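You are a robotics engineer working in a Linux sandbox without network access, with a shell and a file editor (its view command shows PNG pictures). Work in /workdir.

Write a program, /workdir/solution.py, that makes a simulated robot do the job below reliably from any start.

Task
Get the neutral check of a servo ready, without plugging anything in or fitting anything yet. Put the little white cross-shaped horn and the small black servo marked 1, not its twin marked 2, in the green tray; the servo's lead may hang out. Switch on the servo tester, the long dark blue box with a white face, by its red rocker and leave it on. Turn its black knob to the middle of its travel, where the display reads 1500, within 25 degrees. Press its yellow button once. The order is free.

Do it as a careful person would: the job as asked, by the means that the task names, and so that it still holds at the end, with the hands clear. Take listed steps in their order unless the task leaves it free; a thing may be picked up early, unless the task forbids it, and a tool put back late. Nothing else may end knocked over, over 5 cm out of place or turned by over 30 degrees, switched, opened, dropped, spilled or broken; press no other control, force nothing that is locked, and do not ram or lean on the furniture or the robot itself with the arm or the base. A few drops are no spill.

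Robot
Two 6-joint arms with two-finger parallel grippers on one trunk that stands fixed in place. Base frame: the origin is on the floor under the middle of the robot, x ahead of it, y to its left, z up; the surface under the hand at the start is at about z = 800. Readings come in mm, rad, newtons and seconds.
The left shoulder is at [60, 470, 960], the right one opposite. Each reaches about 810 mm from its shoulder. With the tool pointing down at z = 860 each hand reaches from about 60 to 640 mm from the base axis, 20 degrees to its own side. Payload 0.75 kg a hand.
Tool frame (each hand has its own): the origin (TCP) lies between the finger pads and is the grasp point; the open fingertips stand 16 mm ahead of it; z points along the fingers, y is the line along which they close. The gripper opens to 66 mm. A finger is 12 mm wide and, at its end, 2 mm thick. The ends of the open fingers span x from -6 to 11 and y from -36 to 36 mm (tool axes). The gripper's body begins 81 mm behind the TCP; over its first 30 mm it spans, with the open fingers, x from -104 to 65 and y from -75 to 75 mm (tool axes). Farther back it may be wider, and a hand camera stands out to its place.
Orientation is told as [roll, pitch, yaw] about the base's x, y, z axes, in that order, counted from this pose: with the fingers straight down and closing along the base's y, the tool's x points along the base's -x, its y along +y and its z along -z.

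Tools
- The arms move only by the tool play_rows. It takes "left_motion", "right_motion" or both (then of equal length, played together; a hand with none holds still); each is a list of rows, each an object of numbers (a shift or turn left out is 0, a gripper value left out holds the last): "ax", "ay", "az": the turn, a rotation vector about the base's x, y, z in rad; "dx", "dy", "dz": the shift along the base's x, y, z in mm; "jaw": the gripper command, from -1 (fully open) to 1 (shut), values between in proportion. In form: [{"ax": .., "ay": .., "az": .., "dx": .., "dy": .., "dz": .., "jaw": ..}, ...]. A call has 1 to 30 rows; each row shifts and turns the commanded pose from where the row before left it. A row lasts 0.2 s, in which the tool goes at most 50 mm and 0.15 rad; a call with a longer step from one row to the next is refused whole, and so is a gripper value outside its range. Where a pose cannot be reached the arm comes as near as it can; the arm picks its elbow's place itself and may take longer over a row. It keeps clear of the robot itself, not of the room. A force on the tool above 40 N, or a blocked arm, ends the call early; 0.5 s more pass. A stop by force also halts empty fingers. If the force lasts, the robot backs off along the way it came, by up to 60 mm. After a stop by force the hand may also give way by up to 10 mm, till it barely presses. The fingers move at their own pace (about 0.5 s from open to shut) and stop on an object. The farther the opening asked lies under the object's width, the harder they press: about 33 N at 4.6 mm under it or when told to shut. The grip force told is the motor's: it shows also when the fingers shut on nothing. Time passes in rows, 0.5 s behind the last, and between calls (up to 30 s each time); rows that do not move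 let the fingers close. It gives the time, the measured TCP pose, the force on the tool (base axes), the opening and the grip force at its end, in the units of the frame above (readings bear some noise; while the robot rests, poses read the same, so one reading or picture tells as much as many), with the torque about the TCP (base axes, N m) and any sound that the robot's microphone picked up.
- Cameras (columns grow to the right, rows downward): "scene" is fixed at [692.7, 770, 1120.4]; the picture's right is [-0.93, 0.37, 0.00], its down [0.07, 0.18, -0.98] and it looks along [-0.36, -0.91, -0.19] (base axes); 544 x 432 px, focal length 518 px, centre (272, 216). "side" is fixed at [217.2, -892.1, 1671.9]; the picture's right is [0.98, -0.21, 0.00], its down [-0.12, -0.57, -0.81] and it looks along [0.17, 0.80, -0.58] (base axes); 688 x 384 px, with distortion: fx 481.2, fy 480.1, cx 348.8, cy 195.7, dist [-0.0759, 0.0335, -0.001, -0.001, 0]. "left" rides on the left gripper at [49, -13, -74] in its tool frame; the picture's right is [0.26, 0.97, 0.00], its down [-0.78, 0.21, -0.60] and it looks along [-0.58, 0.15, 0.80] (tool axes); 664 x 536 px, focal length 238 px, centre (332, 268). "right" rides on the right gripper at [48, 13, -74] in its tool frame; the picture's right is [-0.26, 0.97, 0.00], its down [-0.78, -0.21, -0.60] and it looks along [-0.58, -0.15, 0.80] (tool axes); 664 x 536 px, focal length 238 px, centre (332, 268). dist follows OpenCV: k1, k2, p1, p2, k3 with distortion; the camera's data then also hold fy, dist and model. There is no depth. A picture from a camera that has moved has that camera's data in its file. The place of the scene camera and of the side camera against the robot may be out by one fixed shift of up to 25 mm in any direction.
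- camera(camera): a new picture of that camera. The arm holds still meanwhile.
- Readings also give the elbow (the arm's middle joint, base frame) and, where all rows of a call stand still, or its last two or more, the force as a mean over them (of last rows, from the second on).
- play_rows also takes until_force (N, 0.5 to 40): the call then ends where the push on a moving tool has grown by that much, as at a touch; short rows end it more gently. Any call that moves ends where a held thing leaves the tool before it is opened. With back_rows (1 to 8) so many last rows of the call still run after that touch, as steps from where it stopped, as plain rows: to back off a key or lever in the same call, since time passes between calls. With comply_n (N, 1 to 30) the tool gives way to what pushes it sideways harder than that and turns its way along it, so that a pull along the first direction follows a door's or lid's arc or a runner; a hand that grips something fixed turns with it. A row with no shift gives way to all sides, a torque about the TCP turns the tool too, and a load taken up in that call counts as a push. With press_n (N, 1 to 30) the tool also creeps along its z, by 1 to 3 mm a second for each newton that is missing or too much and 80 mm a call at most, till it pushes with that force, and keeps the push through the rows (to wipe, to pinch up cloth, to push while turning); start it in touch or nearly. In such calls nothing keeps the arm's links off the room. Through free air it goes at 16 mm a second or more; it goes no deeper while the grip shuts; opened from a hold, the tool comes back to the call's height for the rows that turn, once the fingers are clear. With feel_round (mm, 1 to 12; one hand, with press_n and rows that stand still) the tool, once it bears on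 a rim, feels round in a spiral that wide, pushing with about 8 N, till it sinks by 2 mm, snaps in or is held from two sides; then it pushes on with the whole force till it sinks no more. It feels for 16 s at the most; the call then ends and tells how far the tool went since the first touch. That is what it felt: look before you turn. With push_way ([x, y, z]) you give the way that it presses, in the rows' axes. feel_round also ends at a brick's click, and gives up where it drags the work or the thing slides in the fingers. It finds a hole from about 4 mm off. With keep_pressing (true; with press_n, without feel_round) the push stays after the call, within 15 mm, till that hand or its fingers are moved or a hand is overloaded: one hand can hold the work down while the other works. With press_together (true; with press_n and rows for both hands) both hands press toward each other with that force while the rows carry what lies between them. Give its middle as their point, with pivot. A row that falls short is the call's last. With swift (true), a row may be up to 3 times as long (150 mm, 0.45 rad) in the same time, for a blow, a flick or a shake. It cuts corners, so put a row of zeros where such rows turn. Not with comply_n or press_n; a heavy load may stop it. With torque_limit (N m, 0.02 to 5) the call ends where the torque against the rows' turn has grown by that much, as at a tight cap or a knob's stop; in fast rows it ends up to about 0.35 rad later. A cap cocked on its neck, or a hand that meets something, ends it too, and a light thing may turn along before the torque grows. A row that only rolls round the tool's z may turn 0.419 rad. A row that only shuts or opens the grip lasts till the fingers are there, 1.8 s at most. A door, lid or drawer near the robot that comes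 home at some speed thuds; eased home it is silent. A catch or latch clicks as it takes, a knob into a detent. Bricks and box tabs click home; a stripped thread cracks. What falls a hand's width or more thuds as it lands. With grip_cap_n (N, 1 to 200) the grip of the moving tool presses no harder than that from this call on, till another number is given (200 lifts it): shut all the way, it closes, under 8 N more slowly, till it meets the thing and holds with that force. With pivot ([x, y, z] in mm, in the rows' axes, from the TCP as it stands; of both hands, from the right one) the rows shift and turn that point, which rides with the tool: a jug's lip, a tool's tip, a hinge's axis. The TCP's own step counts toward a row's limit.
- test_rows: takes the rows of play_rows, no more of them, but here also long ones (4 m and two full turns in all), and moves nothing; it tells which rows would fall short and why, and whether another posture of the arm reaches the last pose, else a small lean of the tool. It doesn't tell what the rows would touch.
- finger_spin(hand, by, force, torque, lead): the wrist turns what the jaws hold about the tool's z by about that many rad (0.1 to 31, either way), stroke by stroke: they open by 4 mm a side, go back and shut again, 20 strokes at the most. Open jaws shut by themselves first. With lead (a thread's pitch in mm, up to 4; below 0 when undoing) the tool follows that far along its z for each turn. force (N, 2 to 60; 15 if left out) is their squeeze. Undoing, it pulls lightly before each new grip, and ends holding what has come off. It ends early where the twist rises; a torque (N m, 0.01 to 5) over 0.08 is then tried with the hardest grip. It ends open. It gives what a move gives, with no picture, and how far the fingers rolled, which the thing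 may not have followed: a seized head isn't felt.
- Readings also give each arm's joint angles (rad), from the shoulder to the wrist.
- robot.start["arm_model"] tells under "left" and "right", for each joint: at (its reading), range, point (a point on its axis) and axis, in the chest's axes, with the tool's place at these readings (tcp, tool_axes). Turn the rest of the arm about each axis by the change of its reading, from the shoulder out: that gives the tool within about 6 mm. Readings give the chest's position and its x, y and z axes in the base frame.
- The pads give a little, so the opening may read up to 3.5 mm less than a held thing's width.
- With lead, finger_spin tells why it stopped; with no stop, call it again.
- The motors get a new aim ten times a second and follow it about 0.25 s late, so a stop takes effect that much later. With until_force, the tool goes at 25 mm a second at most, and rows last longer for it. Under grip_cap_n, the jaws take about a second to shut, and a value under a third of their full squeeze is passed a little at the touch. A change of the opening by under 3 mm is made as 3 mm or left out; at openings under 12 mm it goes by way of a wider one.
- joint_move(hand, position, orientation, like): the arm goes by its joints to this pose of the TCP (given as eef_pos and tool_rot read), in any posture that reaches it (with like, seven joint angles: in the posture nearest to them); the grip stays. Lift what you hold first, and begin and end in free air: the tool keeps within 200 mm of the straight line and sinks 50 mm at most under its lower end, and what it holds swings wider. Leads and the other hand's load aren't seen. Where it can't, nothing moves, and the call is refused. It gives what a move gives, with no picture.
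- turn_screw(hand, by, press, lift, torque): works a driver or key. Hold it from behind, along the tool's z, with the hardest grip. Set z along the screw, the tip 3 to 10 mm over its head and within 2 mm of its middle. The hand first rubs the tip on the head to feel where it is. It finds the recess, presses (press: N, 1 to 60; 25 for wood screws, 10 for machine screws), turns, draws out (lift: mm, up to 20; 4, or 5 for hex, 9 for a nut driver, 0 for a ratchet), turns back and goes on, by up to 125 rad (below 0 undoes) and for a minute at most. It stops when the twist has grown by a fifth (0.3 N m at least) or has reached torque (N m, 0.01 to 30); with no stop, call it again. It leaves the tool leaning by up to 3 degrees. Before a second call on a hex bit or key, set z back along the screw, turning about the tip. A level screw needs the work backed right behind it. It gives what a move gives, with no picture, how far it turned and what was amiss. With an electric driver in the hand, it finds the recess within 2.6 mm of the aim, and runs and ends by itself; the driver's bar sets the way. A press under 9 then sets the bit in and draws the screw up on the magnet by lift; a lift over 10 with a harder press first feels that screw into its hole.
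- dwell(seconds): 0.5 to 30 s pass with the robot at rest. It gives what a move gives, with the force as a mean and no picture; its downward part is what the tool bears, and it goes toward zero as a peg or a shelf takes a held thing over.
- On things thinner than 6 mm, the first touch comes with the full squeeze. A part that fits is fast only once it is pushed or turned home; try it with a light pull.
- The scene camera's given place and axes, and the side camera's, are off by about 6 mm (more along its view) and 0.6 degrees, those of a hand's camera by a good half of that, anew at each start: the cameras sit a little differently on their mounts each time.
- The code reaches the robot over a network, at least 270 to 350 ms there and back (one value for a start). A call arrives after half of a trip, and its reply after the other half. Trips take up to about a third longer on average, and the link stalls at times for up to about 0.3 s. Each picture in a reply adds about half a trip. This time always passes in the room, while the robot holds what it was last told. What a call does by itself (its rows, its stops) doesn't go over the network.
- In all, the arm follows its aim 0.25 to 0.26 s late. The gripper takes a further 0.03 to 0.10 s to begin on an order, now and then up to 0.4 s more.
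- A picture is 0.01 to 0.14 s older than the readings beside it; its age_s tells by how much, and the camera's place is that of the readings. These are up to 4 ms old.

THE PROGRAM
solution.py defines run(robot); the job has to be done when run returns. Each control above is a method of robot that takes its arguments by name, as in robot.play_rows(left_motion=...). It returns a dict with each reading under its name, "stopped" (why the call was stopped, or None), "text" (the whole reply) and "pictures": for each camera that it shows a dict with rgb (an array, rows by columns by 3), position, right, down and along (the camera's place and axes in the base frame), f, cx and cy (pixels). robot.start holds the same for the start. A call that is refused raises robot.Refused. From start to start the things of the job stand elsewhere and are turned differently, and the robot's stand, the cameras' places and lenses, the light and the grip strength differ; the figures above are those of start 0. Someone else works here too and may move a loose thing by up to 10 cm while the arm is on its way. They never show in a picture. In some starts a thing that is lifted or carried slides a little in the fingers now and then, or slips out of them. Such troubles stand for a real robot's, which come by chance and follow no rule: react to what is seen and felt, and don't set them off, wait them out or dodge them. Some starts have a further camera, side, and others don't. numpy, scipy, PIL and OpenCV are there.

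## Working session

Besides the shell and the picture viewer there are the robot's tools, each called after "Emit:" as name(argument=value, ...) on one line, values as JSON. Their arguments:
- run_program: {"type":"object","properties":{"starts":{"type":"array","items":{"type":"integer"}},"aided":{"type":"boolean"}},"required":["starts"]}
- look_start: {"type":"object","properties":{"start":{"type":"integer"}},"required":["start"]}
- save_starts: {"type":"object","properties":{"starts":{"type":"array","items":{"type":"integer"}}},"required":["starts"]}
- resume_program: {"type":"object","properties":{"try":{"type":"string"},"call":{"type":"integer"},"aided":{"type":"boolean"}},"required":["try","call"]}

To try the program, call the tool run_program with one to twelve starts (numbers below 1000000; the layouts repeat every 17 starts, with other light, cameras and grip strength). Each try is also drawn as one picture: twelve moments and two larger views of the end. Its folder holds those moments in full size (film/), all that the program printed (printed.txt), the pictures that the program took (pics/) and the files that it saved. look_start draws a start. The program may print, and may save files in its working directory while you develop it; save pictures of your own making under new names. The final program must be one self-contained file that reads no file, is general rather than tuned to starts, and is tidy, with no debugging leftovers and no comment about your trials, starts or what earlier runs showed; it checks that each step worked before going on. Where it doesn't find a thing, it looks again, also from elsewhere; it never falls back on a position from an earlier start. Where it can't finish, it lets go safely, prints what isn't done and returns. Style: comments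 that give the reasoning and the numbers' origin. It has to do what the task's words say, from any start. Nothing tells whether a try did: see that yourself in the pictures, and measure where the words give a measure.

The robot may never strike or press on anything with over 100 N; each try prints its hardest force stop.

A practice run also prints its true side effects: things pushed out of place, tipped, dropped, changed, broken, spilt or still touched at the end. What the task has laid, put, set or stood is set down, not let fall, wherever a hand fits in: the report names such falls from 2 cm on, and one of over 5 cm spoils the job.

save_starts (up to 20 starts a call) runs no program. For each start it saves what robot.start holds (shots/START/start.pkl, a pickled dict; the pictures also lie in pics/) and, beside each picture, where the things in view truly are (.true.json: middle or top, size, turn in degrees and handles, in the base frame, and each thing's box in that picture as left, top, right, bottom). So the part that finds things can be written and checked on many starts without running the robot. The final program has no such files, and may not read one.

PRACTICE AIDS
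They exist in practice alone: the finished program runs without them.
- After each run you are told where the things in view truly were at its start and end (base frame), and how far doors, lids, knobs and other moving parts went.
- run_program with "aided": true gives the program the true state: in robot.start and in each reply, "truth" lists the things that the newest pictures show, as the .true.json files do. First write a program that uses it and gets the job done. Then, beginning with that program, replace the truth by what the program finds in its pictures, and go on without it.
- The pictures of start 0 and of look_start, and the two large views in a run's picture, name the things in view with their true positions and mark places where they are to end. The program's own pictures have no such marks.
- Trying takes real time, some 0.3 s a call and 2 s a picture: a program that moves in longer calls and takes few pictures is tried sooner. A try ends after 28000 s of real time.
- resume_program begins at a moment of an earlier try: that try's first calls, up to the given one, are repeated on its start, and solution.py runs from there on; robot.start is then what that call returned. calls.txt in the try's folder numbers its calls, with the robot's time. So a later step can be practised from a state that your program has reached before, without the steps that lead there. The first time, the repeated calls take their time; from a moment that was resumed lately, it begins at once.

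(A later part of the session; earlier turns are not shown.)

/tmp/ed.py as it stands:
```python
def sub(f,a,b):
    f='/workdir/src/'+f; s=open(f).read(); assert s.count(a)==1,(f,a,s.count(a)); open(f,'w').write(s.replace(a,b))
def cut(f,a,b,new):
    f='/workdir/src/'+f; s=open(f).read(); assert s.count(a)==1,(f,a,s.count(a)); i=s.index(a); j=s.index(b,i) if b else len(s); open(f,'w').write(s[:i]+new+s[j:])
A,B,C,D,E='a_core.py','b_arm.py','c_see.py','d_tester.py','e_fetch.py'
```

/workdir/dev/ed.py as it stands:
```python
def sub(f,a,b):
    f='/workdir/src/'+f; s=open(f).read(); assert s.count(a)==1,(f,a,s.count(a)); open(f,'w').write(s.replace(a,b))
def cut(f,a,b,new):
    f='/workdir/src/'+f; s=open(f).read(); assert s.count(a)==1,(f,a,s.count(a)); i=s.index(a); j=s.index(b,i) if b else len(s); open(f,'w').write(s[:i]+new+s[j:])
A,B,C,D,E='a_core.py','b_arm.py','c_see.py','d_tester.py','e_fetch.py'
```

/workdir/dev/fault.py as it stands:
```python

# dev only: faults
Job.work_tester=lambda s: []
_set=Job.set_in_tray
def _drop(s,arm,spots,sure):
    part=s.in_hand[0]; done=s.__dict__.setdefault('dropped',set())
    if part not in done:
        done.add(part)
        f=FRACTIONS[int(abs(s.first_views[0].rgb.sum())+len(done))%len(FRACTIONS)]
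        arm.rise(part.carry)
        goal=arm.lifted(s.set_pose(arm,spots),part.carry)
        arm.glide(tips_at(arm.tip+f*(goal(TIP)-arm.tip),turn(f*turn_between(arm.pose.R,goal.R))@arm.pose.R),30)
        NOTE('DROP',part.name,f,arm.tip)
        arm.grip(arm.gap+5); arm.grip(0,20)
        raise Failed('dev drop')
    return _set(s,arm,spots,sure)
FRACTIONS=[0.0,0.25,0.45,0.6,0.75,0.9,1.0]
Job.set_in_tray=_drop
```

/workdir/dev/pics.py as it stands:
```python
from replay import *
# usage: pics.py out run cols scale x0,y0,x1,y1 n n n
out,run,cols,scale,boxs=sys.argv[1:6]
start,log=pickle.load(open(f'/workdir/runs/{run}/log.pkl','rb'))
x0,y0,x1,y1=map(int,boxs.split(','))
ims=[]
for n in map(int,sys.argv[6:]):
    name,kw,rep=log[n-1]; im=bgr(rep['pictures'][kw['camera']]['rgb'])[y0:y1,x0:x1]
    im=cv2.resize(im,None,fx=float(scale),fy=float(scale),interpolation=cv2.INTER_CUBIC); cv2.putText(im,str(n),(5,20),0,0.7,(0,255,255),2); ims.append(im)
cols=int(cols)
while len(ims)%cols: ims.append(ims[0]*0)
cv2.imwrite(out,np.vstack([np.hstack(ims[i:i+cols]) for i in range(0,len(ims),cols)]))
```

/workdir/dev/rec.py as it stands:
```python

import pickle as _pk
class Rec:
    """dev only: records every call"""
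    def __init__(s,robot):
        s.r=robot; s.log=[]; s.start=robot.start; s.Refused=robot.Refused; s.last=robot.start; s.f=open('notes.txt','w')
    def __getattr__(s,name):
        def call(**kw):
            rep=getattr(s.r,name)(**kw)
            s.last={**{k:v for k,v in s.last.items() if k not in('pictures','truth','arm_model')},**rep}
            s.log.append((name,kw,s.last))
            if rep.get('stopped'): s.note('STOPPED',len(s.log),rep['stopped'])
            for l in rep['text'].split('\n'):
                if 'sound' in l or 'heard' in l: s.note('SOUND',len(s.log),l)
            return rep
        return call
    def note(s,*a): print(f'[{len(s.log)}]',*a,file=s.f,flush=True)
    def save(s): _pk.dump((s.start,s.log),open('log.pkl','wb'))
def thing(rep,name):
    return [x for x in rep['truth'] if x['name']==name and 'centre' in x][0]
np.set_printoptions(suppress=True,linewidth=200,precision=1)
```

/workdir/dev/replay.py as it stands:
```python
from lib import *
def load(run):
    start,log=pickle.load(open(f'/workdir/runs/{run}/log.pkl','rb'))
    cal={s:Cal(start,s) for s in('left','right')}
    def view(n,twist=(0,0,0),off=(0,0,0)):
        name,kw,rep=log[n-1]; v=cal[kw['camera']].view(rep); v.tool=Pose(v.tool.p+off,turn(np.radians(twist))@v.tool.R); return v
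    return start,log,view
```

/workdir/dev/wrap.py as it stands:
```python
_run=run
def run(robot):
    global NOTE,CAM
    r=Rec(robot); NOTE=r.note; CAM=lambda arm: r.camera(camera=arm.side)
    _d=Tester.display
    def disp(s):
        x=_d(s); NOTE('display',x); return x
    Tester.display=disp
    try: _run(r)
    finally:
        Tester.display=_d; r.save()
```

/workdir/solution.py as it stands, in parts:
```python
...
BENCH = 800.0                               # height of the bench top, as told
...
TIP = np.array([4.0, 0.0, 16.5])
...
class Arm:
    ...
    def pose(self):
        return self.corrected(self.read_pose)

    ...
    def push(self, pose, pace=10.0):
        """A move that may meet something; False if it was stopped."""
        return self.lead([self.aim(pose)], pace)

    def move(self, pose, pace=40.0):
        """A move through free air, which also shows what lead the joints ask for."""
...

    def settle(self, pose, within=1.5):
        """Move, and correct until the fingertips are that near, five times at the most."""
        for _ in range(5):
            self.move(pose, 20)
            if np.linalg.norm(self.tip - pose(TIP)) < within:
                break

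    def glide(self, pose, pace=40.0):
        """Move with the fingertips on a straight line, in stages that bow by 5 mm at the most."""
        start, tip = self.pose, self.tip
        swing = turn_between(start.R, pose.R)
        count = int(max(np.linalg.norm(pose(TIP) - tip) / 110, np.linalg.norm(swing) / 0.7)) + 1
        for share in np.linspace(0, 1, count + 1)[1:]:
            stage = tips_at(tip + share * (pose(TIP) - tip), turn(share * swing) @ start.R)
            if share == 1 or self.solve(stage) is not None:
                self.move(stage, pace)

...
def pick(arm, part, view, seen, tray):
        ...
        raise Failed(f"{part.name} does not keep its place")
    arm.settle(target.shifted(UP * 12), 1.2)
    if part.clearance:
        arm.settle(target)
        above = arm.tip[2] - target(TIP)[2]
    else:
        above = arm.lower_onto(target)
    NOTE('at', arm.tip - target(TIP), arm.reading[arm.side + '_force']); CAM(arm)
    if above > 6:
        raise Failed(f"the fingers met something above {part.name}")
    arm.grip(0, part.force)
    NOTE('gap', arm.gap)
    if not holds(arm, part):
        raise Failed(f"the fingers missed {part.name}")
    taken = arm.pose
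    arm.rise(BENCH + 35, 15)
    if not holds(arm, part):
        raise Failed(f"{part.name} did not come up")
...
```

Emit:
run_program(starts=[72,75,76,77])

```text
start 72: the program ran to its end; ended at 657 s after 402 calls; force stops 0; side effects: servo was dropped, not set down; picture: runs/016_start72/film.png
truly, at the start (base frame, mm): cross servo horn middle [444.0, 189.0, 802.0], turned 120.0 degrees; passed parts tray top [330.0, 45.0, 803.0], turned 117.0 degrees; number one micro servo middle [637.0, -150.0, 806.0], turned -40.0 degrees; passed parts tray middle [330.0, 45.0, 811.0], turned 117.0 degrees; tester power switch middle [684.0, 239.0, 830.0], turned to -0.0 degrees (shut 0.0, open 24.0); pulse knob middle [687.0, 95.0, 833.0], turned to 67.5 degrees (shut 0.0, open 270.0); centre button middle [666.0, 205.0, 830.0], slid to -0.0 (shut 0.0, open 2.0); power bank middle [511.0, -113.0, 807.0], turned -84.0 degrees; brass standoff middle [497.0, 133.0, 802.0], turned -50.0 degrees; motor wire middle [571.0, -111.0, 803.0]; big speed controller middle [585.0, -71.0, 805.0], turned -63.0 degrees; motor wire middle [577.0, -109.0, 804.0]; cable tie middle [516.0, -235.0, 802.0], turned 91.0 degrees; servo holder middle [535.0, 210.0, 808.0], turned -90.0 degrees; battery pack middle [535.0, 350.0, 829.0], turned -80.0 degrees; small nylon gear middle [350.0, 450.0, 804.0], turned -90.0 degrees
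truly, at the end (base frame, mm): cross servo horn middle [294.0, 74.0, 806.0], turned 119.0 degrees; passed parts tray top [331.0, 43.0, 803.0], turned 117.0 degrees; number one micro servo middle [559.0, -106.0, 810.0], turned -86.0 degrees; passed parts tray middle [331.0, 43.0, 811.0], turned 117.0 degrees; tester power switch middle [684.0, 239.0, 830.0], turned to -0.0 degrees (shut 0.0, open 24.0); pulse knob middle [687.0, 95.0, 833.0], turned to 67.5 degrees (shut 0.0, open 270.0); centre button middle [666.0, 205.0, 830.0], slid to -0.0 (shut 0.0, open 2.0); small nylon gear middle [350.0, 450.0, 804.0], turned -90.0 degrees; battery pack middle [508.0, 408.0, 807.0], turned -104.0 degrees; splitter board middle [515.0, -375.0, 804.0], turned -102.0 degrees; battery pack middle [535.0, 350.0, 829.0], turned -80.0 degrees; parts scale tare button middle [504.0, 570.0, 819.0], slid to -0.0 (shut 0.0, open 2.0); battery pack middle [544.0, 490.0, 807.0], turned -81.0 degrees; cable tie middle [516.0, -235.0, 802.0], turned 91.0 degrees; splitter board middle [590.0, -450.0, 804.0], turned -82.0 degrees; servo holder middle [535.0, 210.0, 808.0], turned -90.0 degrees
truly, parts that move: tester power switch turns from 0 (shut) to 24 (open) degrees: -0 at the start, -0 to -0 on the way, -0 at the end; pulse knob turns from 0 (shut) to 270 (open) degrees: 67.5 at the start, 67.5 to 67.5 on the way, 67.5 at the end; centre button slides from 0 (shut) to 2 (open) mm: -0 at the start, -0 to -0 on the way, -0 at the end; sweep button slides from 0 (shut) to 2 (open) mm: -0 at the start, -0 to -0 on the way, -0 at the end; store button slides from 0 (shut) to 2 (open) mm: -0 at the start, -0 to -0 on the way, -0 at the end; parts scale tare button slides from 0 (shut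) to 2 (open) mm: -0 at the start, -0 to -0 on the way, -0 at the end; number two servo shaft turns from -90 (shut) to 90 (open) degrees: 20 at the start, 20 to 20 on the way, 20 at the end; big controller brake switch slides from 0 (shut) to 2 (open) mm: 0 at the start, 0 to 0 on the way, 0 at the end
Not done: putting servo 1 in the tray: the fingers met something above servo 1

start 75: the program ran to its end; ended at 467 s after 245 calls; force stops 0; side effects: none; picture: runs/016_start75/film.png
truly, at the start (base frame, mm): cross servo horn middle [360.0, 106.0, 802.0], turned -131.0 degrees; passed parts tray top [329.0, -41.0, 803.0], turned -95.0 degrees; number one micro servo middle [637.0, -150.0, 806.0], turned -40.0 degrees; passed parts tray middle [329.0, -41.0, 811.0], turned -95.0 degrees; tester power switch middle [684.0, 239.0, 830.0], turned to -0.0 degrees (shut 0.0, open 24.0); pulse knob middle [687.0, 95.0, 833.0], turned to 67.5 degrees (shut 0.0, open 270.0); centre button middle [666.0, 205.0, 830.0], slid to -0.0 (shut 0.0, open 2.0); brass standoff middle [497.0, 133.0, 802.0], turned -50.0 degrees; servo holder middle [535.0, 210.0, 808.0], turned -90.0 degrees; battery pack middle [535.0, 350.0, 829.0], turned -80.0 degrees; small nylon gear middle [350.0, 450.0, 804.0], turned -90.0 degrees; power bank middle [511.0, -113.0, 807.0], turned -85.0 degrees; battery pack middle [508.0, 408.0, 807.0], turned -104.0 degrees; cable tie middle [516.0, -235.0, 802.0], turned 91.0 degrees; sweep button middle [666.0, 165.0, 830.0], slid to -0.0 (shut 0.0, open 2.0); motor wire middle [571.0, -111.0, 803.0]
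truly, at the end (base frame, mm): cross servo horn middle [307.0, -79.0, 806.0], turned 62.0 degrees; passed parts tray top [331.0, -39.0, 803.0], turned -94.0 degrees; number one micro servo middle [351.0, 0.0, 810.0], turned -173.0 degrees; passed parts tray middle [331.0, -39.0, 811.0], turned -94.0 degrees; tester power switch middle [684.0, 239.0, 830.0], turned to -0.0 degrees (shut 0.0, open 24.0); pulse knob middle [687.0, 95.0, 833.0], turned to 67.5 degrees (shut 0.0, open 270.0); centre button middle [666.0, 205.0, 830.0], slid to -0.0 (shut 0.0, open 2.0); small nylon gear middle [350.0, 450.0, 804.0], turned -90.0 degrees; battery pack middle [508.0, 408.0, 807.0], turned -104.0 degrees; splitter board middle [515.0, -375.0, 804.0], turned -102.0 degrees; battery pack middle [535.0, 350.0, 829.0], turned -80.0 degrees; battery pack middle [544.0, 489.0, 807.0], turned -81.0 degrees; cable tie middle [516.0, -235.0, 802.0], turned 91.0 degrees; splitter board middle [590.0, -450.0, 804.0], turned -82.0 degrees; servo holder middle [535.0, 210.0, 808.0], turned -90.0 degrees; store button middle [634.0, 407.0, 828.0], slid to -0.0 (shut 0.0, open 2.0)
truly, parts that move: tester power switch turns from 0 (shut) to 24 (open) degrees: -0 at the start, -0 to -0 on the way, -0 at the end; pulse knob turns from 0 (shut) to 270 (open) degrees: 67.5 at the start, 67.5 to 67.5 on the way, 67.5 at the end; centre button slides from 0 (shut) to 2 (open) mm: -0 at the start, -0 to -0 on the way, -0 at the end; sweep button slides from 0 (shut) to 2 (open) mm: -0 at the start, -0 to -0 on the way, -0 at the end; number two servo shaft turns from -90 (shut) to 90 (open) degrees: 20 at the start, 20 to 20 on the way, 20 at the end; number one servo shaft turns from -90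 (shut) to 90 (open) degrees: -35 at the start, -35 to -35 on the way, -35 at the end; store button slides from 0 (shut) to 2 (open) mm: -0 at the start, -0 to -0 on the way, -0 at the end; charge button slides from 0 (shut) to 2 (open) mm: -0 at the start, -0 to -0 on the way, -0 at the end
The neutral check is ready.

start 76: the program ran to its end; ended at 354 s after 197 calls; force stops 0; side effects: none; picture: runs/016_start76/film.png
truly, at the start (base frame, mm): cross servo horn middle [353.0, 356.0, 802.0], turned -31.0 degrees; passed parts tray top [393.0, 120.0, 803.0], turned -21.0 degrees; number one micro servo middle [637.0, -100.0, 806.0], turned -40.0 degrees; passed parts tray middle [393.0, 120.0, 811.0], turned -21.0 degrees; tester power switch middle [684.0, 289.0, 830.0], turned to -0.0 degrees (shut 0.0, open 24.0); pulse knob middle [687.0, 145.0, 833.0], turned to 67.5 degrees (shut 0.0, open 270.0); centre button middle [666.0, 255.0, 830.0], slid to -0.0 (shut 0.0, open 2.0); battery pack middle [535.0, 400.0, 829.0], turned -80.0 degrees; servo holder middle [535.0, 260.0, 808.0], turned -90.0 degrees; battery pack middle [508.0, 458.0, 807.0], turned -104.0 degrees; brass standoff middle [497.0, 183.0, 802.0], turned -50.0 degrees; small nylon gear middle [350.0, 500.0, 804.0], turned -90.0 degrees; store button middle [634.0, 457.0, 828.0], slid to -0.0 (shut 0.0, open 2.0); power bank middle [511.0, -63.0, 807.0], turned -85.0 degrees; battery pack middle [544.0, 539.0, 807.0], turned -81.0 degrees; charge button middle [634.0, 489.0, 828.0], slid to -0.0 (shut 0.0, open 2.0)
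truly, at the end (base frame, mm): cross servo horn middle [360.0, 150.0, 806.0], turned -52.0 degrees; passed parts tray top [393.0, 120.0, 803.0], turned -21.0 degrees; number one micro servo middle [416.0, 121.0, 812.0], turned -36.0 degrees; passed parts tray middle [393.0, 120.0, 811.0], turned -21.0 degrees; tester power switch middle [684.0, 289.0, 830.0], turned to -0.0 degrees (shut 0.0, open 24.0); pulse knob middle [687.0, 145.0, 833.0], turned to 67.5 degrees (shut 0.0, open 270.0); centre button middle [666.0, 255.0, 830.0], slid to -0.0 (shut 0.0, open 2.0); small nylon gear middle [350.0, 500.0, 804.0], turned -90.0 degrees; battery pack middle [508.0, 458.0, 807.0], turned -104.0 degrees; battery pack middle [535.0, 400.0, 829.0], turned -80.0 degrees; splitter board middle [515.0, -325.0, 804.0], turned -102.0 degrees; wire offcut middle [500.0, -511.0, 801.0], turned -80.0 degrees; servo holder middle [535.0, 260.0, 808.0], turned -90.0 degrees; battery pack middle [544.0, 539.0, 807.0], turned -81.0 degrees; splitter board middle [590.0, -400.0, 804.0], turned -82.0 degrees; cable tie middle [516.0, -185.0, 802.0], turned 91.0 degrees
truly, parts that move: tester power switch turns from 0 (shut) to 24 (open) degrees: -0 at the start, -0 to -0 on the way, -0 at the end; pulse knob turns from 0 (shut) to 270 (open) degrees: 67.5 at the start, 67.5 to 67.5 on the way, 67.5 at the end; centre button slides from 0 (shut) to 2 (open) mm: -0 at the start, -0 to -0 on the way, -0 at the end; store button slides from 0 (shut) to 2 (open) mm: -0 at the start, -0 to -0 on the way, -0 at the end; charge button slides from 0 (shut) to 2 (open) mm: -0 at the start, -0 to -0 on the way, -0 at the end; sweep button slides from 0 (shut) to 2 (open) mm: -0 at the start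, -0 to -0 on the way, -0 at the end; parts scale tare button slides from 0 (shut) to 2 (open) mm: -0 at the start, -0 to -0 on the way, -0 at the end; number two servo shaft turns from -90 (shut) to 90 (open) degrees: 20 at the start, 20 to 20 on the way, 20 at the end
The neutral check is ready.

start 77: the program ran to its end; ended at 320 s after 178 calls; force stops 0; side effects: none; picture: runs/016_start77/film.png
truly, at the start (base frame, mm): cross servo horn middle [396.0, 291.0, 802.0], turned 90.0 degrees; passed parts tray top [304.0, 130.0, 803.0], turned -61.0 degrees; number one micro servo middle [637.0, -150.0, 806.0], turned -40.0 degrees; passed parts tray middle [304.0, 130.0, 811.0], turned -61.0 degrees; tester power switch middle [684.0, 239.0, 830.0], turned to -0.0 degrees (shut 0.0, open 24.0); pulse knob middle [687.0, 95.0, 833.0], turned to 67.5 degrees (shut 0.0, open 270.0); centre button middle [666.0, 205.0, 830.0], slid to -0.0 (shut 0.0, open 2.0); power bank middle [511.0, -113.0, 807.0], turned -84.0 degrees; brass standoff middle [497.0, 133.0, 802.0], turned -50.0 degrees; small nylon gear middle [350.0, 450.0, 804.0], turned -90.0 degrees; motor wire middle [571.0, -111.0, 803.0]; big speed controller middle [585.0, -71.0, 805.0], turned -63.0 degrees; cable tie middle [516.0, -235.0, 802.0], turned 91.0 degrees; motor wire middle [577.0, -109.0, 804.0]; battery pack middle [535.0, 350.0, 829.0], turned -80.0 degrees; number two micro servo middle [585.0, -152.0, 806.0], turned -39.0 degrees
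truly, at the end (base frame, mm): cross servo horn middle [309.0, 199.0, 806.0], turned 107.0 degrees; passed parts tray top [302.0, 134.0, 803.0], turned -62.0 degrees; number one micro servo middle [277.0, 160.0, 810.0], turned -19.0 degrees; passed parts tray middle [302.0, 134.0, 811.0], turned -62.0 degrees; tester power switch middle [684.0, 239.0, 830.0], turned to -0.0 degrees (shut 0.0, open 24.0); pulse knob middle [687.0, 95.0, 833.0], turned to 67.5 degrees (shut 0.0, open 270.0); centre button middle [666.0, 205.0, 830.0], slid to -0.0 (shut 0.0, open 2.0); small nylon gear middle [350.0, 450.0, 804.0], turned -90.0 degrees; battery pack middle [508.0, 408.0, 807.0], turned -104.0 degrees; number one servo shaft middle [287.0, 174.0, 810.0], turned to -35.0 degrees (shut -90.0, open 90.0); splitter board middle [515.0, -375.0, 804.0], turned -102.0 degrees; battery pack middle [535.0, 350.0, 829.0], turned -80.0 degrees; number one servo plug middle [335.0, 153.0, 806.0], turned 62.0 degrees; battery pack middle [544.0, 490.0, 807.0], turned -81.0 degrees; cable tie middle [516.0, -235.0, 802.0], turned 91.0 degrees; servo lead middle [292.0, 108.0, 818.0]
truly, parts that move: tester power switch turns from 0 (shut) to 24 (open) degrees: -0 at the start, -0 to -0 on the way, -0 at the end; pulse knob turns from 0 (shut) to 270 (open) degrees: 67.5 at the start, 67.5 to 67.5 on the way, 67.5 at the end; centre button slides from 0 (shut) to 2 (open) mm: -0 at the start, -0 to -0 on the way, -0 at the end; sweep button slides from 0 (shut) to 2 (open) mm: -0 at the start, -0 to -0 on the way, -0 at the end; store button slides from 0 (shut) to 2 (open) mm: -0 at the start, -0 to -0 on the way, -0 at the end; charge button slides from 0 (shut) to 2 (open)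 mm: -0 at the start, -0 to -0 on the way, -0 at the end; parts scale tare button slides from 0 (shut) to 2 (open) mm: -0 at the start, -0 to -0 on the way, -0 at the end; number one servo shaft turns from -90 (shut) to 90 (open) degrees: -35 at the start, -35 to -35 on the way, -35 at the end
The neutral check is ready.
```

```bash
cd /workdir/dev && grep -E "DROP|at \[|FAILED|sight .* 15|locate" ../runs/016_start72/notes.txt | sed -E 's/ +/ /g' | cut -c1-80 | tail -32 | tr '\n' ';'; n=$(grep -E "servo 1 15" ../runs/016_start72/notes.txt | sed -n 2p | sed -E 's/\[([0-9]+)\].*/\1/'); m=$(grep -E "\] at " ../runs/016_start72/notes.txt | sed -n 4p | sed -E 's/\[([0-9]+)\].*/\1/'); python pics.py /tmp/a.png 016_start72 2 1.6 120,0,560,300 $n $((m+1))
```

```text
[116] sight servo 1 15 [ 634.2 -147.4 809.6];[123] at [ 0.3 -0.2 -0.9] [8.7, 4.6, -7.3];[129] DROP servo 1 0.25 [ 543.7 -102.3 981. ];[131] FAILED dev drop;[143] locate servo 1 [ 542.4 -103.4 800. ] [ 562.8 -101.5 806.4];[152] sight servo 1 15 [ 568.1 -100.7 810.4];[158] at [2.2 1.6 6.3] [5.3, 5.4, 14.6];[159] FAILED the fingers met something above servo 1;[172] locate servo 1 [ 562.8 -101.5 806.4] [ 562. -101.1 807.9];[181] sight servo 1 15 [ 566.8 -100.1 811. ];[187] at [1.6 1.4 6.3] [3.5, 3.4, 17.2];[188] FAILED the fingers met something above servo 1;[208] locate servo 1 [ 562. -101.1 807.9] [ 562.5 -100.2 807.2];[217] sight servo 1 15 [ 567.3 -100.1 810.7];[224] at [2.9 2.4 8.2] [4.4, 3.9, 17.4];[225] FAILED the fingers met something above servo 1;[245] locate servo 1 [ 562.5 -100.2 807.2] [ 561.6 -100.6 808.8];[254] sight servo 1 15 [ 566.9 -100. 810.3];[260] at [2.9 2.3 7.9] [3.7, 1.3, 16.4];[261] FAILED the fingers met something above servo 1;[281] locate servo 1 [ 561.6 -100.6 808.8] [ 561.8 -100.3 807.9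];[291] sight servo 1 15 [565.8 -99.1 811. ];[297] at [1.9 1. 6.8] [-1.1, -2.1, 14.9];[298] FAILED the fingers met something above servo 1;[318] locate servo 1 [ 561.8 -100.3 807.9] [ 561.2 -100.5 809. ];[327] sight servo 1 15 [565.4 -98.8 811.2];[337] at [2.7 1.8 6.3] [3.2, 2.1, 14.2];[338] FAILED the fingers met something above servo 1;[358] locate servo 1 [ 561.2 -100.5 809. ] [560.8 -99.8 809.2];[367] sight servo 1 15 [565.3 -98.7 811.3];[377] at [2.3 2.5 6.6] [-2.0, -0.6, 14.2];[378] FAILED the fingers met something above servo 1;
```

View /tmp/a.png

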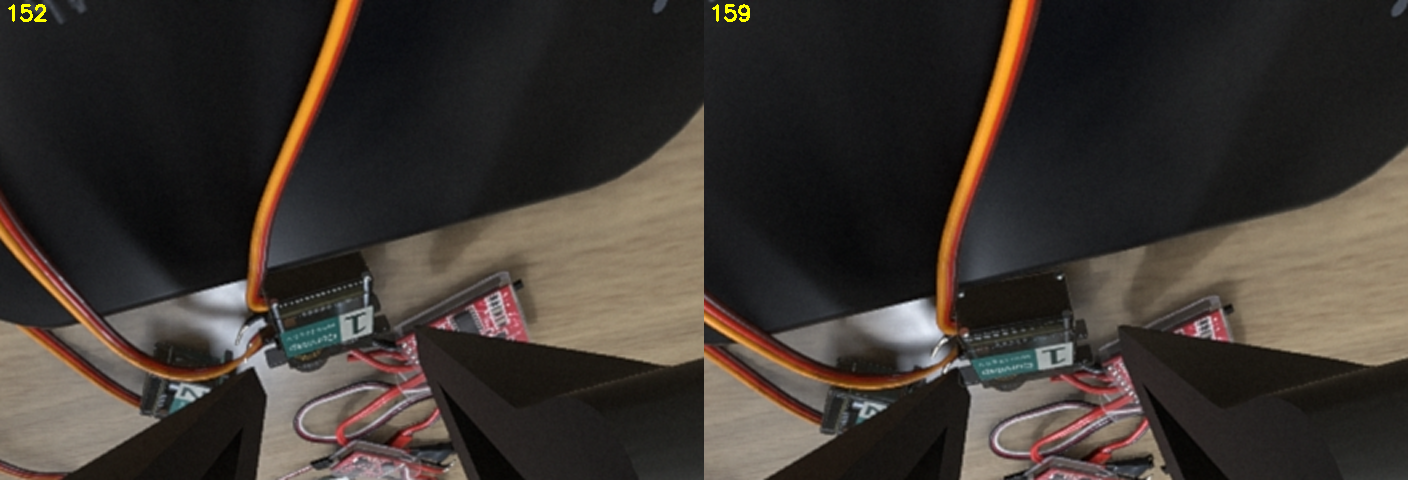

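```bash
cd /workdir/dev && cat > /tmp/e.py <<'E'
from ed import *
cut(B,'    def settle(self','    def glide(','''    def settle(self, pose, within=1.5):
        """Move, and correct until the fingertips are that near, five times at the most."""
        trim = self.trim.copy()
        for _ in range(5):
            self.move(pose, 20)
            miss = np.linalg.norm(self.tip - pose(TIP))
            if miss < within:
                return
        if miss > 5:                              # more than friction explains: stop leaning on what is there
            self.trim = trim
            self.push(self.pose)

''')
sub(E,"    if above > 6:\n","    if above + part.clearance > part.pattern.height - BENCH + 2:        # higher than its top\n")
E
python /tmp/e.py; cat ../runs/01[2-4]*/notes.txt | grep display | awk '{print $3}' | sort | uniq -c | tr '\n' ' '; cd .. && sed -i 's/FRACTIONS=.*/FRACTIONS=[0.0,0.1,0.2,0.3,0.4,0.55,0.7]/' dev/fault.py && cat src/[a-x]_*.py dev/rec.py dev/wrap.py dev/fault.py > solution.py
```

```text
     49 1000       1 1110       1 1120       1 1140       1 1250       3 1270       1 1280       6 1290       4 1300       5 1310       3 1320       1 1360       1 1370       1 1430       6 1480      18 1490      22 1500       2 1520      24 centred      26 dark 
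```

Emit:
run_program(starts=[72,78,80,82,83])

```text
start 72: the program ran to its end; ended at 393 s after 233 calls; force stops 0; side effects: none; picture: runs/017_start72/film.png
truly, at the start (base frame, mm): cross servo horn middle [444.0, 189.0, 802.0], turned 120.0 degrees; passed parts tray top [330.0, 45.0, 803.0], turned 117.0 degrees; number one micro servo middle [637.0, -150.0, 806.0], turned -40.0 degrees; passed parts tray middle [330.0, 45.0, 811.0], turned 117.0 degrees; tester power switch middle [684.0, 239.0, 830.0], turned to -0.0 degrees (shut 0.0, open 24.0); pulse knob middle [687.0, 95.0, 833.0], turned to 67.5 degrees (shut 0.0, open 270.0); centre button middle [666.0, 205.0, 830.0], slid to -0.0 (shut 0.0, open 2.0); power bank middle [511.0, -113.0, 807.0], turned -84.0 degrees; brass standoff middle [497.0, 133.0, 802.0], turned -50.0 degrees; motor wire middle [571.0, -111.0, 803.0]; big speed controller middle [585.0, -71.0, 805.0], turned -63.0 degrees; motor wire middle [577.0, -109.0, 804.0]; cable tie middle [516.0, -235.0, 802.0], turned 91.0 degrees; servo holder middle [535.0, 210.0, 808.0], turned -90.0 degrees; battery pack middle [535.0, 350.0, 829.0], turned -80.0 degrees; small nylon gear middle [350.0, 450.0, 804.0], turned -90.0 degrees
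truly, at the end (base frame, mm): cross servo horn middle [295.0, 77.0, 806.0], turned -62.0 degrees; passed parts tray top [331.0, 47.0, 803.0], turned 117.0 degrees; number one micro servo middle [336.0, 50.0, 810.0], turned -31.0 degrees; passed parts tray middle [331.0, 47.0, 811.0], turned 117.0 degrees; tester power switch middle [684.0, 239.0, 830.0], turned to -0.0 degrees (shut 0.0, open 24.0); pulse knob middle [687.0, 95.0, 833.0], turned to 67.5 degrees (shut 0.0, open 270.0); centre button middle [666.0, 205.0, 830.0], slid to -0.0 (shut 0.0, open 2.0); small nylon gear middle [350.0, 450.0, 804.0], turned -90.0 degrees; battery pack middle [508.0, 408.0, 807.0], turned -104.0 degrees; splitter board middle [515.0, -375.0, 804.0], turned -102.0 degrees; battery pack middle [535.0, 350.0, 829.0], turned -80.0 degrees; parts scale tare button middle [504.0, 570.0, 819.0], slid to -0.0 (shut 0.0, open 2.0); battery pack middle [544.0, 490.0, 807.0], turned -81.0 degrees; cable tie middle [516.0, -235.0, 802.0], turned 91.0 degrees; splitter board middle [590.0, -450.0, 804.0], turned -82.0 degrees; servo holder middle [535.0, 210.0, 808.0], turned -90.0 degrees
truly, parts that move: tester power switch turns from 0 (shut) to 24 (open) degrees: -0 at the start, -0 to -0 on the way, -0 at the end; pulse knob turns from 0 (shut) to 270 (open) degrees: 67.5 at the start, 67.5 to 67.5 on the way, 67.5 at the end; centre button slides from 0 (shut) to 2 (open) mm: -0 at the start, -0 to -0 on the way, -0 at the end; sweep button slides from 0 (shut) to 2 (open) mm: -0 at the start, -0 to -0 on the way, -0 at the end; store button slides from 0 (shut) to 2 (open) mm: -0 at the start, -0 to -0 on the way, -0 at the end; charge button slides from 0 (shut) to 2 (open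) mm: -0 at the start, -0 to -0 on the way, -0 at the end; parts scale tare button slides from 0 (shut) to 2 (open) mm: -0 at the start, -0 to -0 on the way, -0 at the end; number two servo shaft turns from -90 (shut) to 90 (open) degrees: 20 at the start, 20 to 20 on the way, 20 at the end
The neutral check is ready.

start 78: the program ran to its end; ended at 779 s after 433 calls; force stops 0; side effects: servo was dropped, not set down; picture: runs/017_start78/film.png
truly, at the start (base frame, mm): cross servo horn middle [355.0, 317.0, 802.0], turned -111.0 degrees; passed parts tray top [370.0, -15.0, 803.0], turned -72.0 degrees; number one micro servo middle [637.0, -150.0, 806.0], turned -40.0 degrees; passed parts tray middle [370.0, -15.0, 811.0], turned -72.0 degrees; tester power switch middle [684.0, 239.0, 830.0], turned to -0.0 degrees (shut 0.0, open 24.0); pulse knob middle [687.0, 95.0, 833.0], turned to 67.5 degrees (shut 0.0, open 270.0); centre button middle [666.0, 205.0, 830.0], slid to -0.0 (shut 0.0, open 2.0); battery pack middle [535.0, 350.0, 829.0], turned -80.0 degrees; brass standoff middle [497.0, 133.0, 802.0], turned -50.0 degrees; servo holder middle [535.0, 210.0, 808.0], turned -90.0 degrees; small nylon gear middle [350.0, 450.0, 804.0], turned -90.0 degrees; power bank middle [511.0, -113.0, 807.0], turned -85.0 degrees; battery pack middle [508.0, 408.0, 807.0], turned -104.0 degrees; motor wire middle [571.0, -111.0, 803.0]; cable tie middle [516.0, -235.0, 802.0], turned 91.0 degrees; motor wire middle [577.0, -109.0, 804.0]
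truly, at the end (base frame, mm): cross servo horn middle [341.0, 20.0, 806.0], turned -57.0 degrees; passed parts tray top [370.0, -15.0, 803.0], turned -72.0 degrees; number one micro servo middle [571.0, -127.0, 806.0], turned -11.0 degrees; passed parts tray middle [370.0, -15.0, 811.0], turned -72.0 degrees; tester power switch middle [684.0, 239.0, 830.0], turned to -0.0 degrees (shut 0.0, open 24.0); pulse knob middle [687.0, 95.0, 833.0], turned to 67.5 degrees (shut 0.0, open 270.0); centre button middle [666.0, 205.0, 830.0], slid to -0.0 (shut 0.0, open 2.0); small nylon gear middle [350.0, 450.0, 804.0], turned -90.0 degrees; battery pack middle [508.0, 408.0, 807.0], turned -104.0 degrees; splitter board middle [515.0, -375.0, 804.0], turned -102.0 degrees; battery pack middle [535.0, 350.0, 829.0], turned -80.0 degrees; parts scale tare button middle [504.0, 570.0, 819.0], slid to -0.0 (shut 0.0, open 2.0); battery pack middle [544.0, 489.0, 807.0], turned -81.0 degrees; cable tie middle [516.0, -235.0, 802.0], turned 91.0 degrees; splitter board middle [590.0, -450.0, 804.0], turned -82.0 degrees; servo holder middle [535.0, 210.0, 808.0], turned -90.0 degrees
truly, parts that move: tester power switch turns from 0 (shut) to 24 (open) degrees: -0 at the start, -0 to -0 on the way, -0 at the end; pulse knob turns from 0 (shut) to 270 (open) degrees: 67.5 at the start, 67.5 to 67.5 on the way, 67.5 at the end; centre button slides from 0 (shut) to 2 (open) mm: -0 at the start, -0 to -0 on the way, -0 at the end; sweep button slides from 0 (shut) to 2 (open) mm: -0 at the start, -0 to -0 on the way, -0 at the end; store button slides from 0 (shut) to 2 (open) mm: -0 at the start, -0 to -0 on the way, -0 at the end; parts scale tare button slides from 0 (shut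) to 2 (open) mm: -0 at the start, -0 to -0 on the way, -0 at the end; number two servo shaft turns from -90 (shut) to 90 (open) degrees: 20 at the start, 20 to 20 on the way, 20 at the end; number one servo shaft turns from -90 (shut) to 90 (open) degrees: -35 at the start, -35 to -35 on the way, -35 at the end
Not done: putting servo 1 in the tray: the fingers missed servo 1

start 80: the program ran to its end; ended at 343 s after 199 calls; force stops 0; side effects: none; picture: runs/017_start80/film.png
truly, at the start (base frame, mm): cross servo horn middle [298.0, 275.0, 802.0], turned 31.0 degrees; passed parts tray top [298.0, 23.0, 803.0], turned 136.0 degrees; number one micro servo middle [637.0, -150.0, 806.0], turned -40.0 degrees; passed parts tray middle [298.0, 23.0, 811.0], turned 136.0 degrees; tester power switch middle [684.0, 239.0, 830.0], turned to -0.0 degrees (shut 0.0, open 24.0); pulse knob middle [687.0, 95.0, 833.0], turned to 67.5 degrees (shut 0.0, open 270.0); centre button middle [666.0, 205.0, 830.0], slid to -0.0 (shut 0.0, open 2.0); power bank middle [511.0, -113.0, 807.0], turned -85.0 degrees; brass standoff middle [497.0, 133.0, 802.0], turned -50.0 degrees; motor wire middle [571.0, -111.0, 803.0]; cable tie middle [516.0, -235.0, 802.0], turned 91.0 degrees; big speed controller middle [585.0, -71.0, 805.0], turned -63.0 degrees; motor wire middle [577.0, -109.0, 804.0]; servo holder middle [535.0, 210.0, 808.0], turned -90.0 degrees; small nylon gear middle [350.0, 450.0, 804.0], turned -90.0 degrees; battery pack middle [535.0, 350.0, 829.0], turned -80.0 degrees
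truly, at the end (base frame, mm): cross servo horn middle [279.0, 67.0, 806.0], turned 118.0 degrees; passed parts tray top [297.0, 25.0, 803.0], turned 136.0 degrees; number one micro servo middle [310.0, 20.0, 811.0], turned -23.0 degrees; passed parts tray middle [297.0, 25.0, 811.0], turned 136.0 degrees; tester power switch middle [684.0, 239.0, 830.0], turned to -0.0 degrees (shut 0.0, open 24.0); pulse knob middle [687.0, 95.0, 833.0], turned to 67.5 degrees (shut 0.0, open 270.0); centre button middle [666.0, 205.0, 830.0], slid to -0.0 (shut 0.0, open 2.0); small nylon gear middle [350.0, 450.0, 804.0], turned -90.0 degrees; battery pack middle [508.0, 408.0, 807.0], turned -104.0 degrees; splitter board middle [515.0, -375.0, 804.0], turned -102.0 degrees; battery pack middle [535.0, 350.0, 829.0], turned -80.0 degrees; parts scale tare button middle [504.0, 570.0, 819.0], slid to -0.0 (shut 0.0, open 2.0); cable tie middle [516.0, -235.0, 802.0], turned 91.0 degrees; battery pack middle [544.0, 489.0, 807.0], turned -81.0 degrees; splitter board middle [590.0, -450.0, 804.0], turned -82.0 degrees; servo holder middle [535.0, 210.0, 808.0], turned -90.0 degrees
truly, parts that move: tester power switch turns from 0 (shut) to 24 (open) degrees: -0 at the start, -0 to -0 on the way, -0 at the end; pulse knob turns from 0 (shut) to 270 (open) degrees: 67.5 at the start, 67.5 to 67.5 on the way, 67.5 at the end; centre button slides from 0 (shut) to 2 (open) mm: -0 at the start, -0 to -0 on the way, -0 at the end; parts scale tare button slides from 0 (shut) to 2 (open) mm: -0 at the start, -0 to -0 on the way, -0 at the end; store button slides from 0 (shut) to 2 (open) mm: -0 at the start, -0 to -0 on the way, -0 at the end; number two servo shaft turns from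 -90 (shut) to 90 (open) degrees: 20 at the start, 20 to 20 on the way, 20 at the end; number one servo shaft turns from -90 (shut) to 90 (open) degrees: -35 at the start, -35 to -35 on the way, -35 at the end
The neutral check is ready.

start 82: the program ran to its end; ended at 319 s after 190 calls; force stops 0; side effects: none; picture: runs/017_start82/film.png
truly, at the start (base frame, mm): cross servo horn middle [285.0, 216.0, 802.0], turned 144.0 degrees; passed parts tray top [323.0, 68.0, 803.0], turned -30.0 degrees; number one micro servo middle [637.0, -150.0, 806.0], turned -40.0 degrees; passed parts tray middle [323.0, 68.0, 811.0], turned -30.0 degrees; tester power switch middle [684.0, 239.0, 830.0], turned to -0.0 degrees (shut 0.0, open 24.0); pulse knob middle [687.0, 95.0, 833.0], turned to 67.5 degrees (shut 0.0, open 270.0); centre button middle [666.0, 205.0, 830.0], slid to -0.0 (shut 0.0, open 2.0); battery pack middle [535.0, 350.0, 829.0], turned -80.0 degrees; battery pack middle [508.0, 408.0, 807.0], turned -104.0 degrees; small nylon gear middle [350.0, 450.0, 804.0], turned -90.0 degrees; servo holder middle [535.0, 210.0, 808.0], turned -90.0 degrees; store button middle [634.0, 407.0, 828.0], slid to -0.0 (shut 0.0, open 2.0); battery pack middle [544.0, 489.0, 807.0], turned -81.0 degrees; charge button middle [634.0, 439.0, 828.0], slid to -0.0 (shut 0.0, open 2.0); brass standoff middle [497.0, 133.0, 802.0], turned -50.0 degrees; power bank middle [511.0, -113.0, 807.0], turned -85.0 degrees
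truly, at the end (base frame, mm): cross servo horn middle [296.0, 104.0, 806.0], turned 124.0 degrees; passed parts tray top [326.0, 65.0, 803.0], turned -30.0 degrees; number one micro servo middle [329.0, 59.0, 811.0], turned -45.0 degrees; passed parts tray middle [326.0, 65.0, 811.0], turned -30.0 degrees; tester power switch middle [684.0, 239.0, 830.0], turned to -0.0 degrees (shut 0.0, open 24.0); pulse knob middle [687.0, 95.0, 833.0], turned to 67.5 degrees (shut 0.0, open 270.0); centre button middle [666.0, 205.0, 830.0], slid to -0.0 (shut 0.0, open 2.0); small nylon gear middle [350.0, 450.0, 804.0], turned -90.0 degrees; battery pack middle [508.0, 408.0, 807.0], turned -104.0 degrees; splitter board middle [515.0, -375.0, 804.0], turned -102.0 degrees; battery pack middle [535.0, 350.0, 829.0], turned -80.0 degrees; parts scale tare button middle [504.0, 570.0, 819.0], slid to -0.0 (shut 0.0, open 2.0); battery pack middle [544.0, 489.0, 807.0], turned -81.0 degrees; cable tie middle [516.0, -235.0, 802.0], turned 91.0 degrees; splitter board middle [590.0, -450.0, 804.0], turned -82.0 degrees; servo holder middle [535.0, 210.0, 808.0], turned -90.0 degrees
truly, parts that move: tester power switch turns from 0 (shut) to 24 (open) degrees: -0 at the start, -0 to -0 on the way, -0 at the end; pulse knob turns from 0 (shut) to 270 (open) degrees: 67.5 at the start, 67.5 to 67.5 on the way, 67.5 at the end; centre button slides from 0 (shut) to 2 (open) mm: -0 at the start, -0 to -0 on the way, -0 at the end; store button slides from 0 (shut) to 2 (open) mm: -0 at the start, -0 to -0 on the way, -0 at the end; charge button slides from 0 (shut) to 2 (open) mm: -0 at the start, -0 to -0 on the way, -0 at the end; sweep button slides from 0 (shut) to 2 (open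) mm: -0 at the start, -0 to -0 on the way, -0 at the end; parts scale tare button slides from 0 (shut) to 2 (open) mm: -0 at the start, -0 to -0 on the way, -0 at the end; number two servo shaft turns from -90 (shut) to 90 (open) degrees: 20 at the start, 20 to 20 on the way, 20 at the end
The neutral check is ready.

start 83: the program ran to its end; ended at 450 s after 244 calls; force stops 0; side effects: none; picture: runs/017_start83/film.png
truly, at the start (base frame, mm): cross servo horn middle [415.0, 64.0, 802.0], turned -104.0 degrees; passed parts tray top [302.0, 25.0, 803.0], turned -129.0 degrees; number one micro servo middle [637.0, -150.0, 806.0], turned -40.0 degrees; passed parts tray middle [302.0, 25.0, 811.0], turned -129.0 degrees; tester power switch middle [684.0, 239.0, 830.0], turned to -0.0 degrees (shut 0.0, open 24.0); pulse knob middle [687.0, 95.0, 833.0], turned to 67.5 degrees (shut 0.0, open 270.0); centre button middle [666.0, 205.0, 830.0], slid to -0.0 (shut 0.0, open 2.0); brass standoff middle [497.0, 133.0, 802.0], turned -50.0 degrees; power bank middle [511.0, -113.0, 807.0], turned -84.0 degrees; servo holder middle [535.0, 210.0, 808.0], turned -90.0 degrees; battery pack middle [535.0, 350.0, 829.0], turned -80.0 degrees; cable tie middle [516.0, -235.0, 802.0], turned 91.0 degrees; small nylon gear middle [350.0, 450.0, 804.0], turned -90.0 degrees; motor wire middle [571.0, -111.0, 803.0]; motor wire middle [577.0, -109.0, 804.0]; big speed controller middle [585.0, -71.0, 805.0], turned -63.0 degrees
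truly, at the end (base frame, mm): cross servo horn middle [356.0, 41.0, 806.0], turned 90.0 degrees; passed parts tray top [302.0, 26.0, 803.0], turned -129.0 degrees; number one micro servo middle [309.0, 44.0, 810.0], turned -23.0 degrees; passed parts tray middle [302.0, 26.0, 811.0], turned -129.0 degrees; tester power switch middle [684.0, 239.0, 830.0], turned to -0.0 degrees (shut 0.0, open 24.0); pulse knob middle [687.0, 95.0, 833.0], turned to 67.5 degrees (shut 0.0, open 270.0); centre button middle [666.0, 205.0, 830.0], slid to -0.0 (shut 0.0, open 2.0); small nylon gear middle [350.0, 450.0, 804.0], turned -90.0 degrees; battery pack middle [508.0, 408.0, 807.0], turned -104.0 degrees; splitter board middle [515.0, -375.0, 804.0], turned -102.0 degrees; battery pack middle [535.0, 350.0, 829.0], turned -80.0 degrees; parts scale tare button middle [504.0, 570.0, 819.0], slid to -0.0 (shut 0.0, open 2.0); battery pack middle [544.0, 490.0, 807.0], turned -81.0 degrees; cable tie middle [516.0, -235.0, 802.0], turned 91.0 degrees; splitter board middle [590.0, -450.0, 804.0], turned -82.0 degrees; servo holder middle [535.0, 210.0, 808.0], turned -90.0 degrees
truly, parts that move: tester power switch turns from 0 (shut) to 24 (open) degrees: -0 at the start, -0 to -0 on the way, -0 at the end; pulse knob turns from 0 (shut) to 270 (open) degrees: 67.5 at the start, 67.5 to 67.5 on the way, 67.5 at the end; centre button slides from 0 (shut) to 2 (open) mm: -0 at the start, -0 to -0 on the way, -0 at the end; sweep button slides from 0 (shut) to 2 (open) mm: -0 at the start, -0 to -0 on the way, -0 at the end; store button slides from 0 (shut) to 2 (open) mm: -0 at the start, -0 to -0 on the way, -0 at the end; charge button slides from 0 (shut) to 2 (open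) mm: -0 at the start, -0 to -0 on the way, -0 at the end; parts scale tare button slides from 0 (shut) to 2 (open) mm: -0 at the start, -0 to -0 on the way, -0 at the end; number two servo shaft turns from -90 (shut) to 90 (open) degrees: 20 at the start, 20 to 20 on the way, 20 at the end
The neutral check is ready.
```

```bash
cd /workdir/dev && grep -E "DROP|at \[|gap" ../runs/017_start78/notes.txt | sed -E 's/ +/ /g' | cut -c1-70 | tail -17 | tr '\n' ';'; m=$(grep -E "\] at " ../runs/017_start78/notes.txt | sed -n 4p | sed -E 's/\[([0-9]+)\].*/\1/');  k=$(grep -E "\] at " ../runs/017_start78/notes.txt | sed -n 7p | sed -E 's/\[([0-9]+)\].*/\1/'); python pics.py /tmp/a.png 017_start78 2 1.6 120,0,560,300 $((m+1)) $((k+1))
```

```text
[128] at [-0.6 0.5 -1. ] [-26.2, -10.1, 4.7];[130] gap 31.6;[134] DROP servo 1 0.0 [ 624.2 -170.5 979.2];[167] at [3.4 2.2 9.3] [27.5, 9.0, 1.7];[169] gap 0.0;[202] at [2.4 2.4 8.9] [11.0, 4.7, -3.1];[204] gap 0.0;[245] at [2.7 1.9 8.6] [23.2, 10.6, -0.7];[247] gap 0.0;[286] at [2.5 2.1 8.8] [-9.9, -3.9, -6.9];[288] gap 0.0;[325] at [2.5 1.2 9.1] [-4.3, -0.9, -4.6];[327] gap 0.0;[368] at [2.1 1.7 8.6] [-8.1, -3.6, 1.1];[370] gap 0.0;[407] at [1.1 2.6 8.7] [13.1, 3.7, -1.6];[409] gap 0.0;
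```

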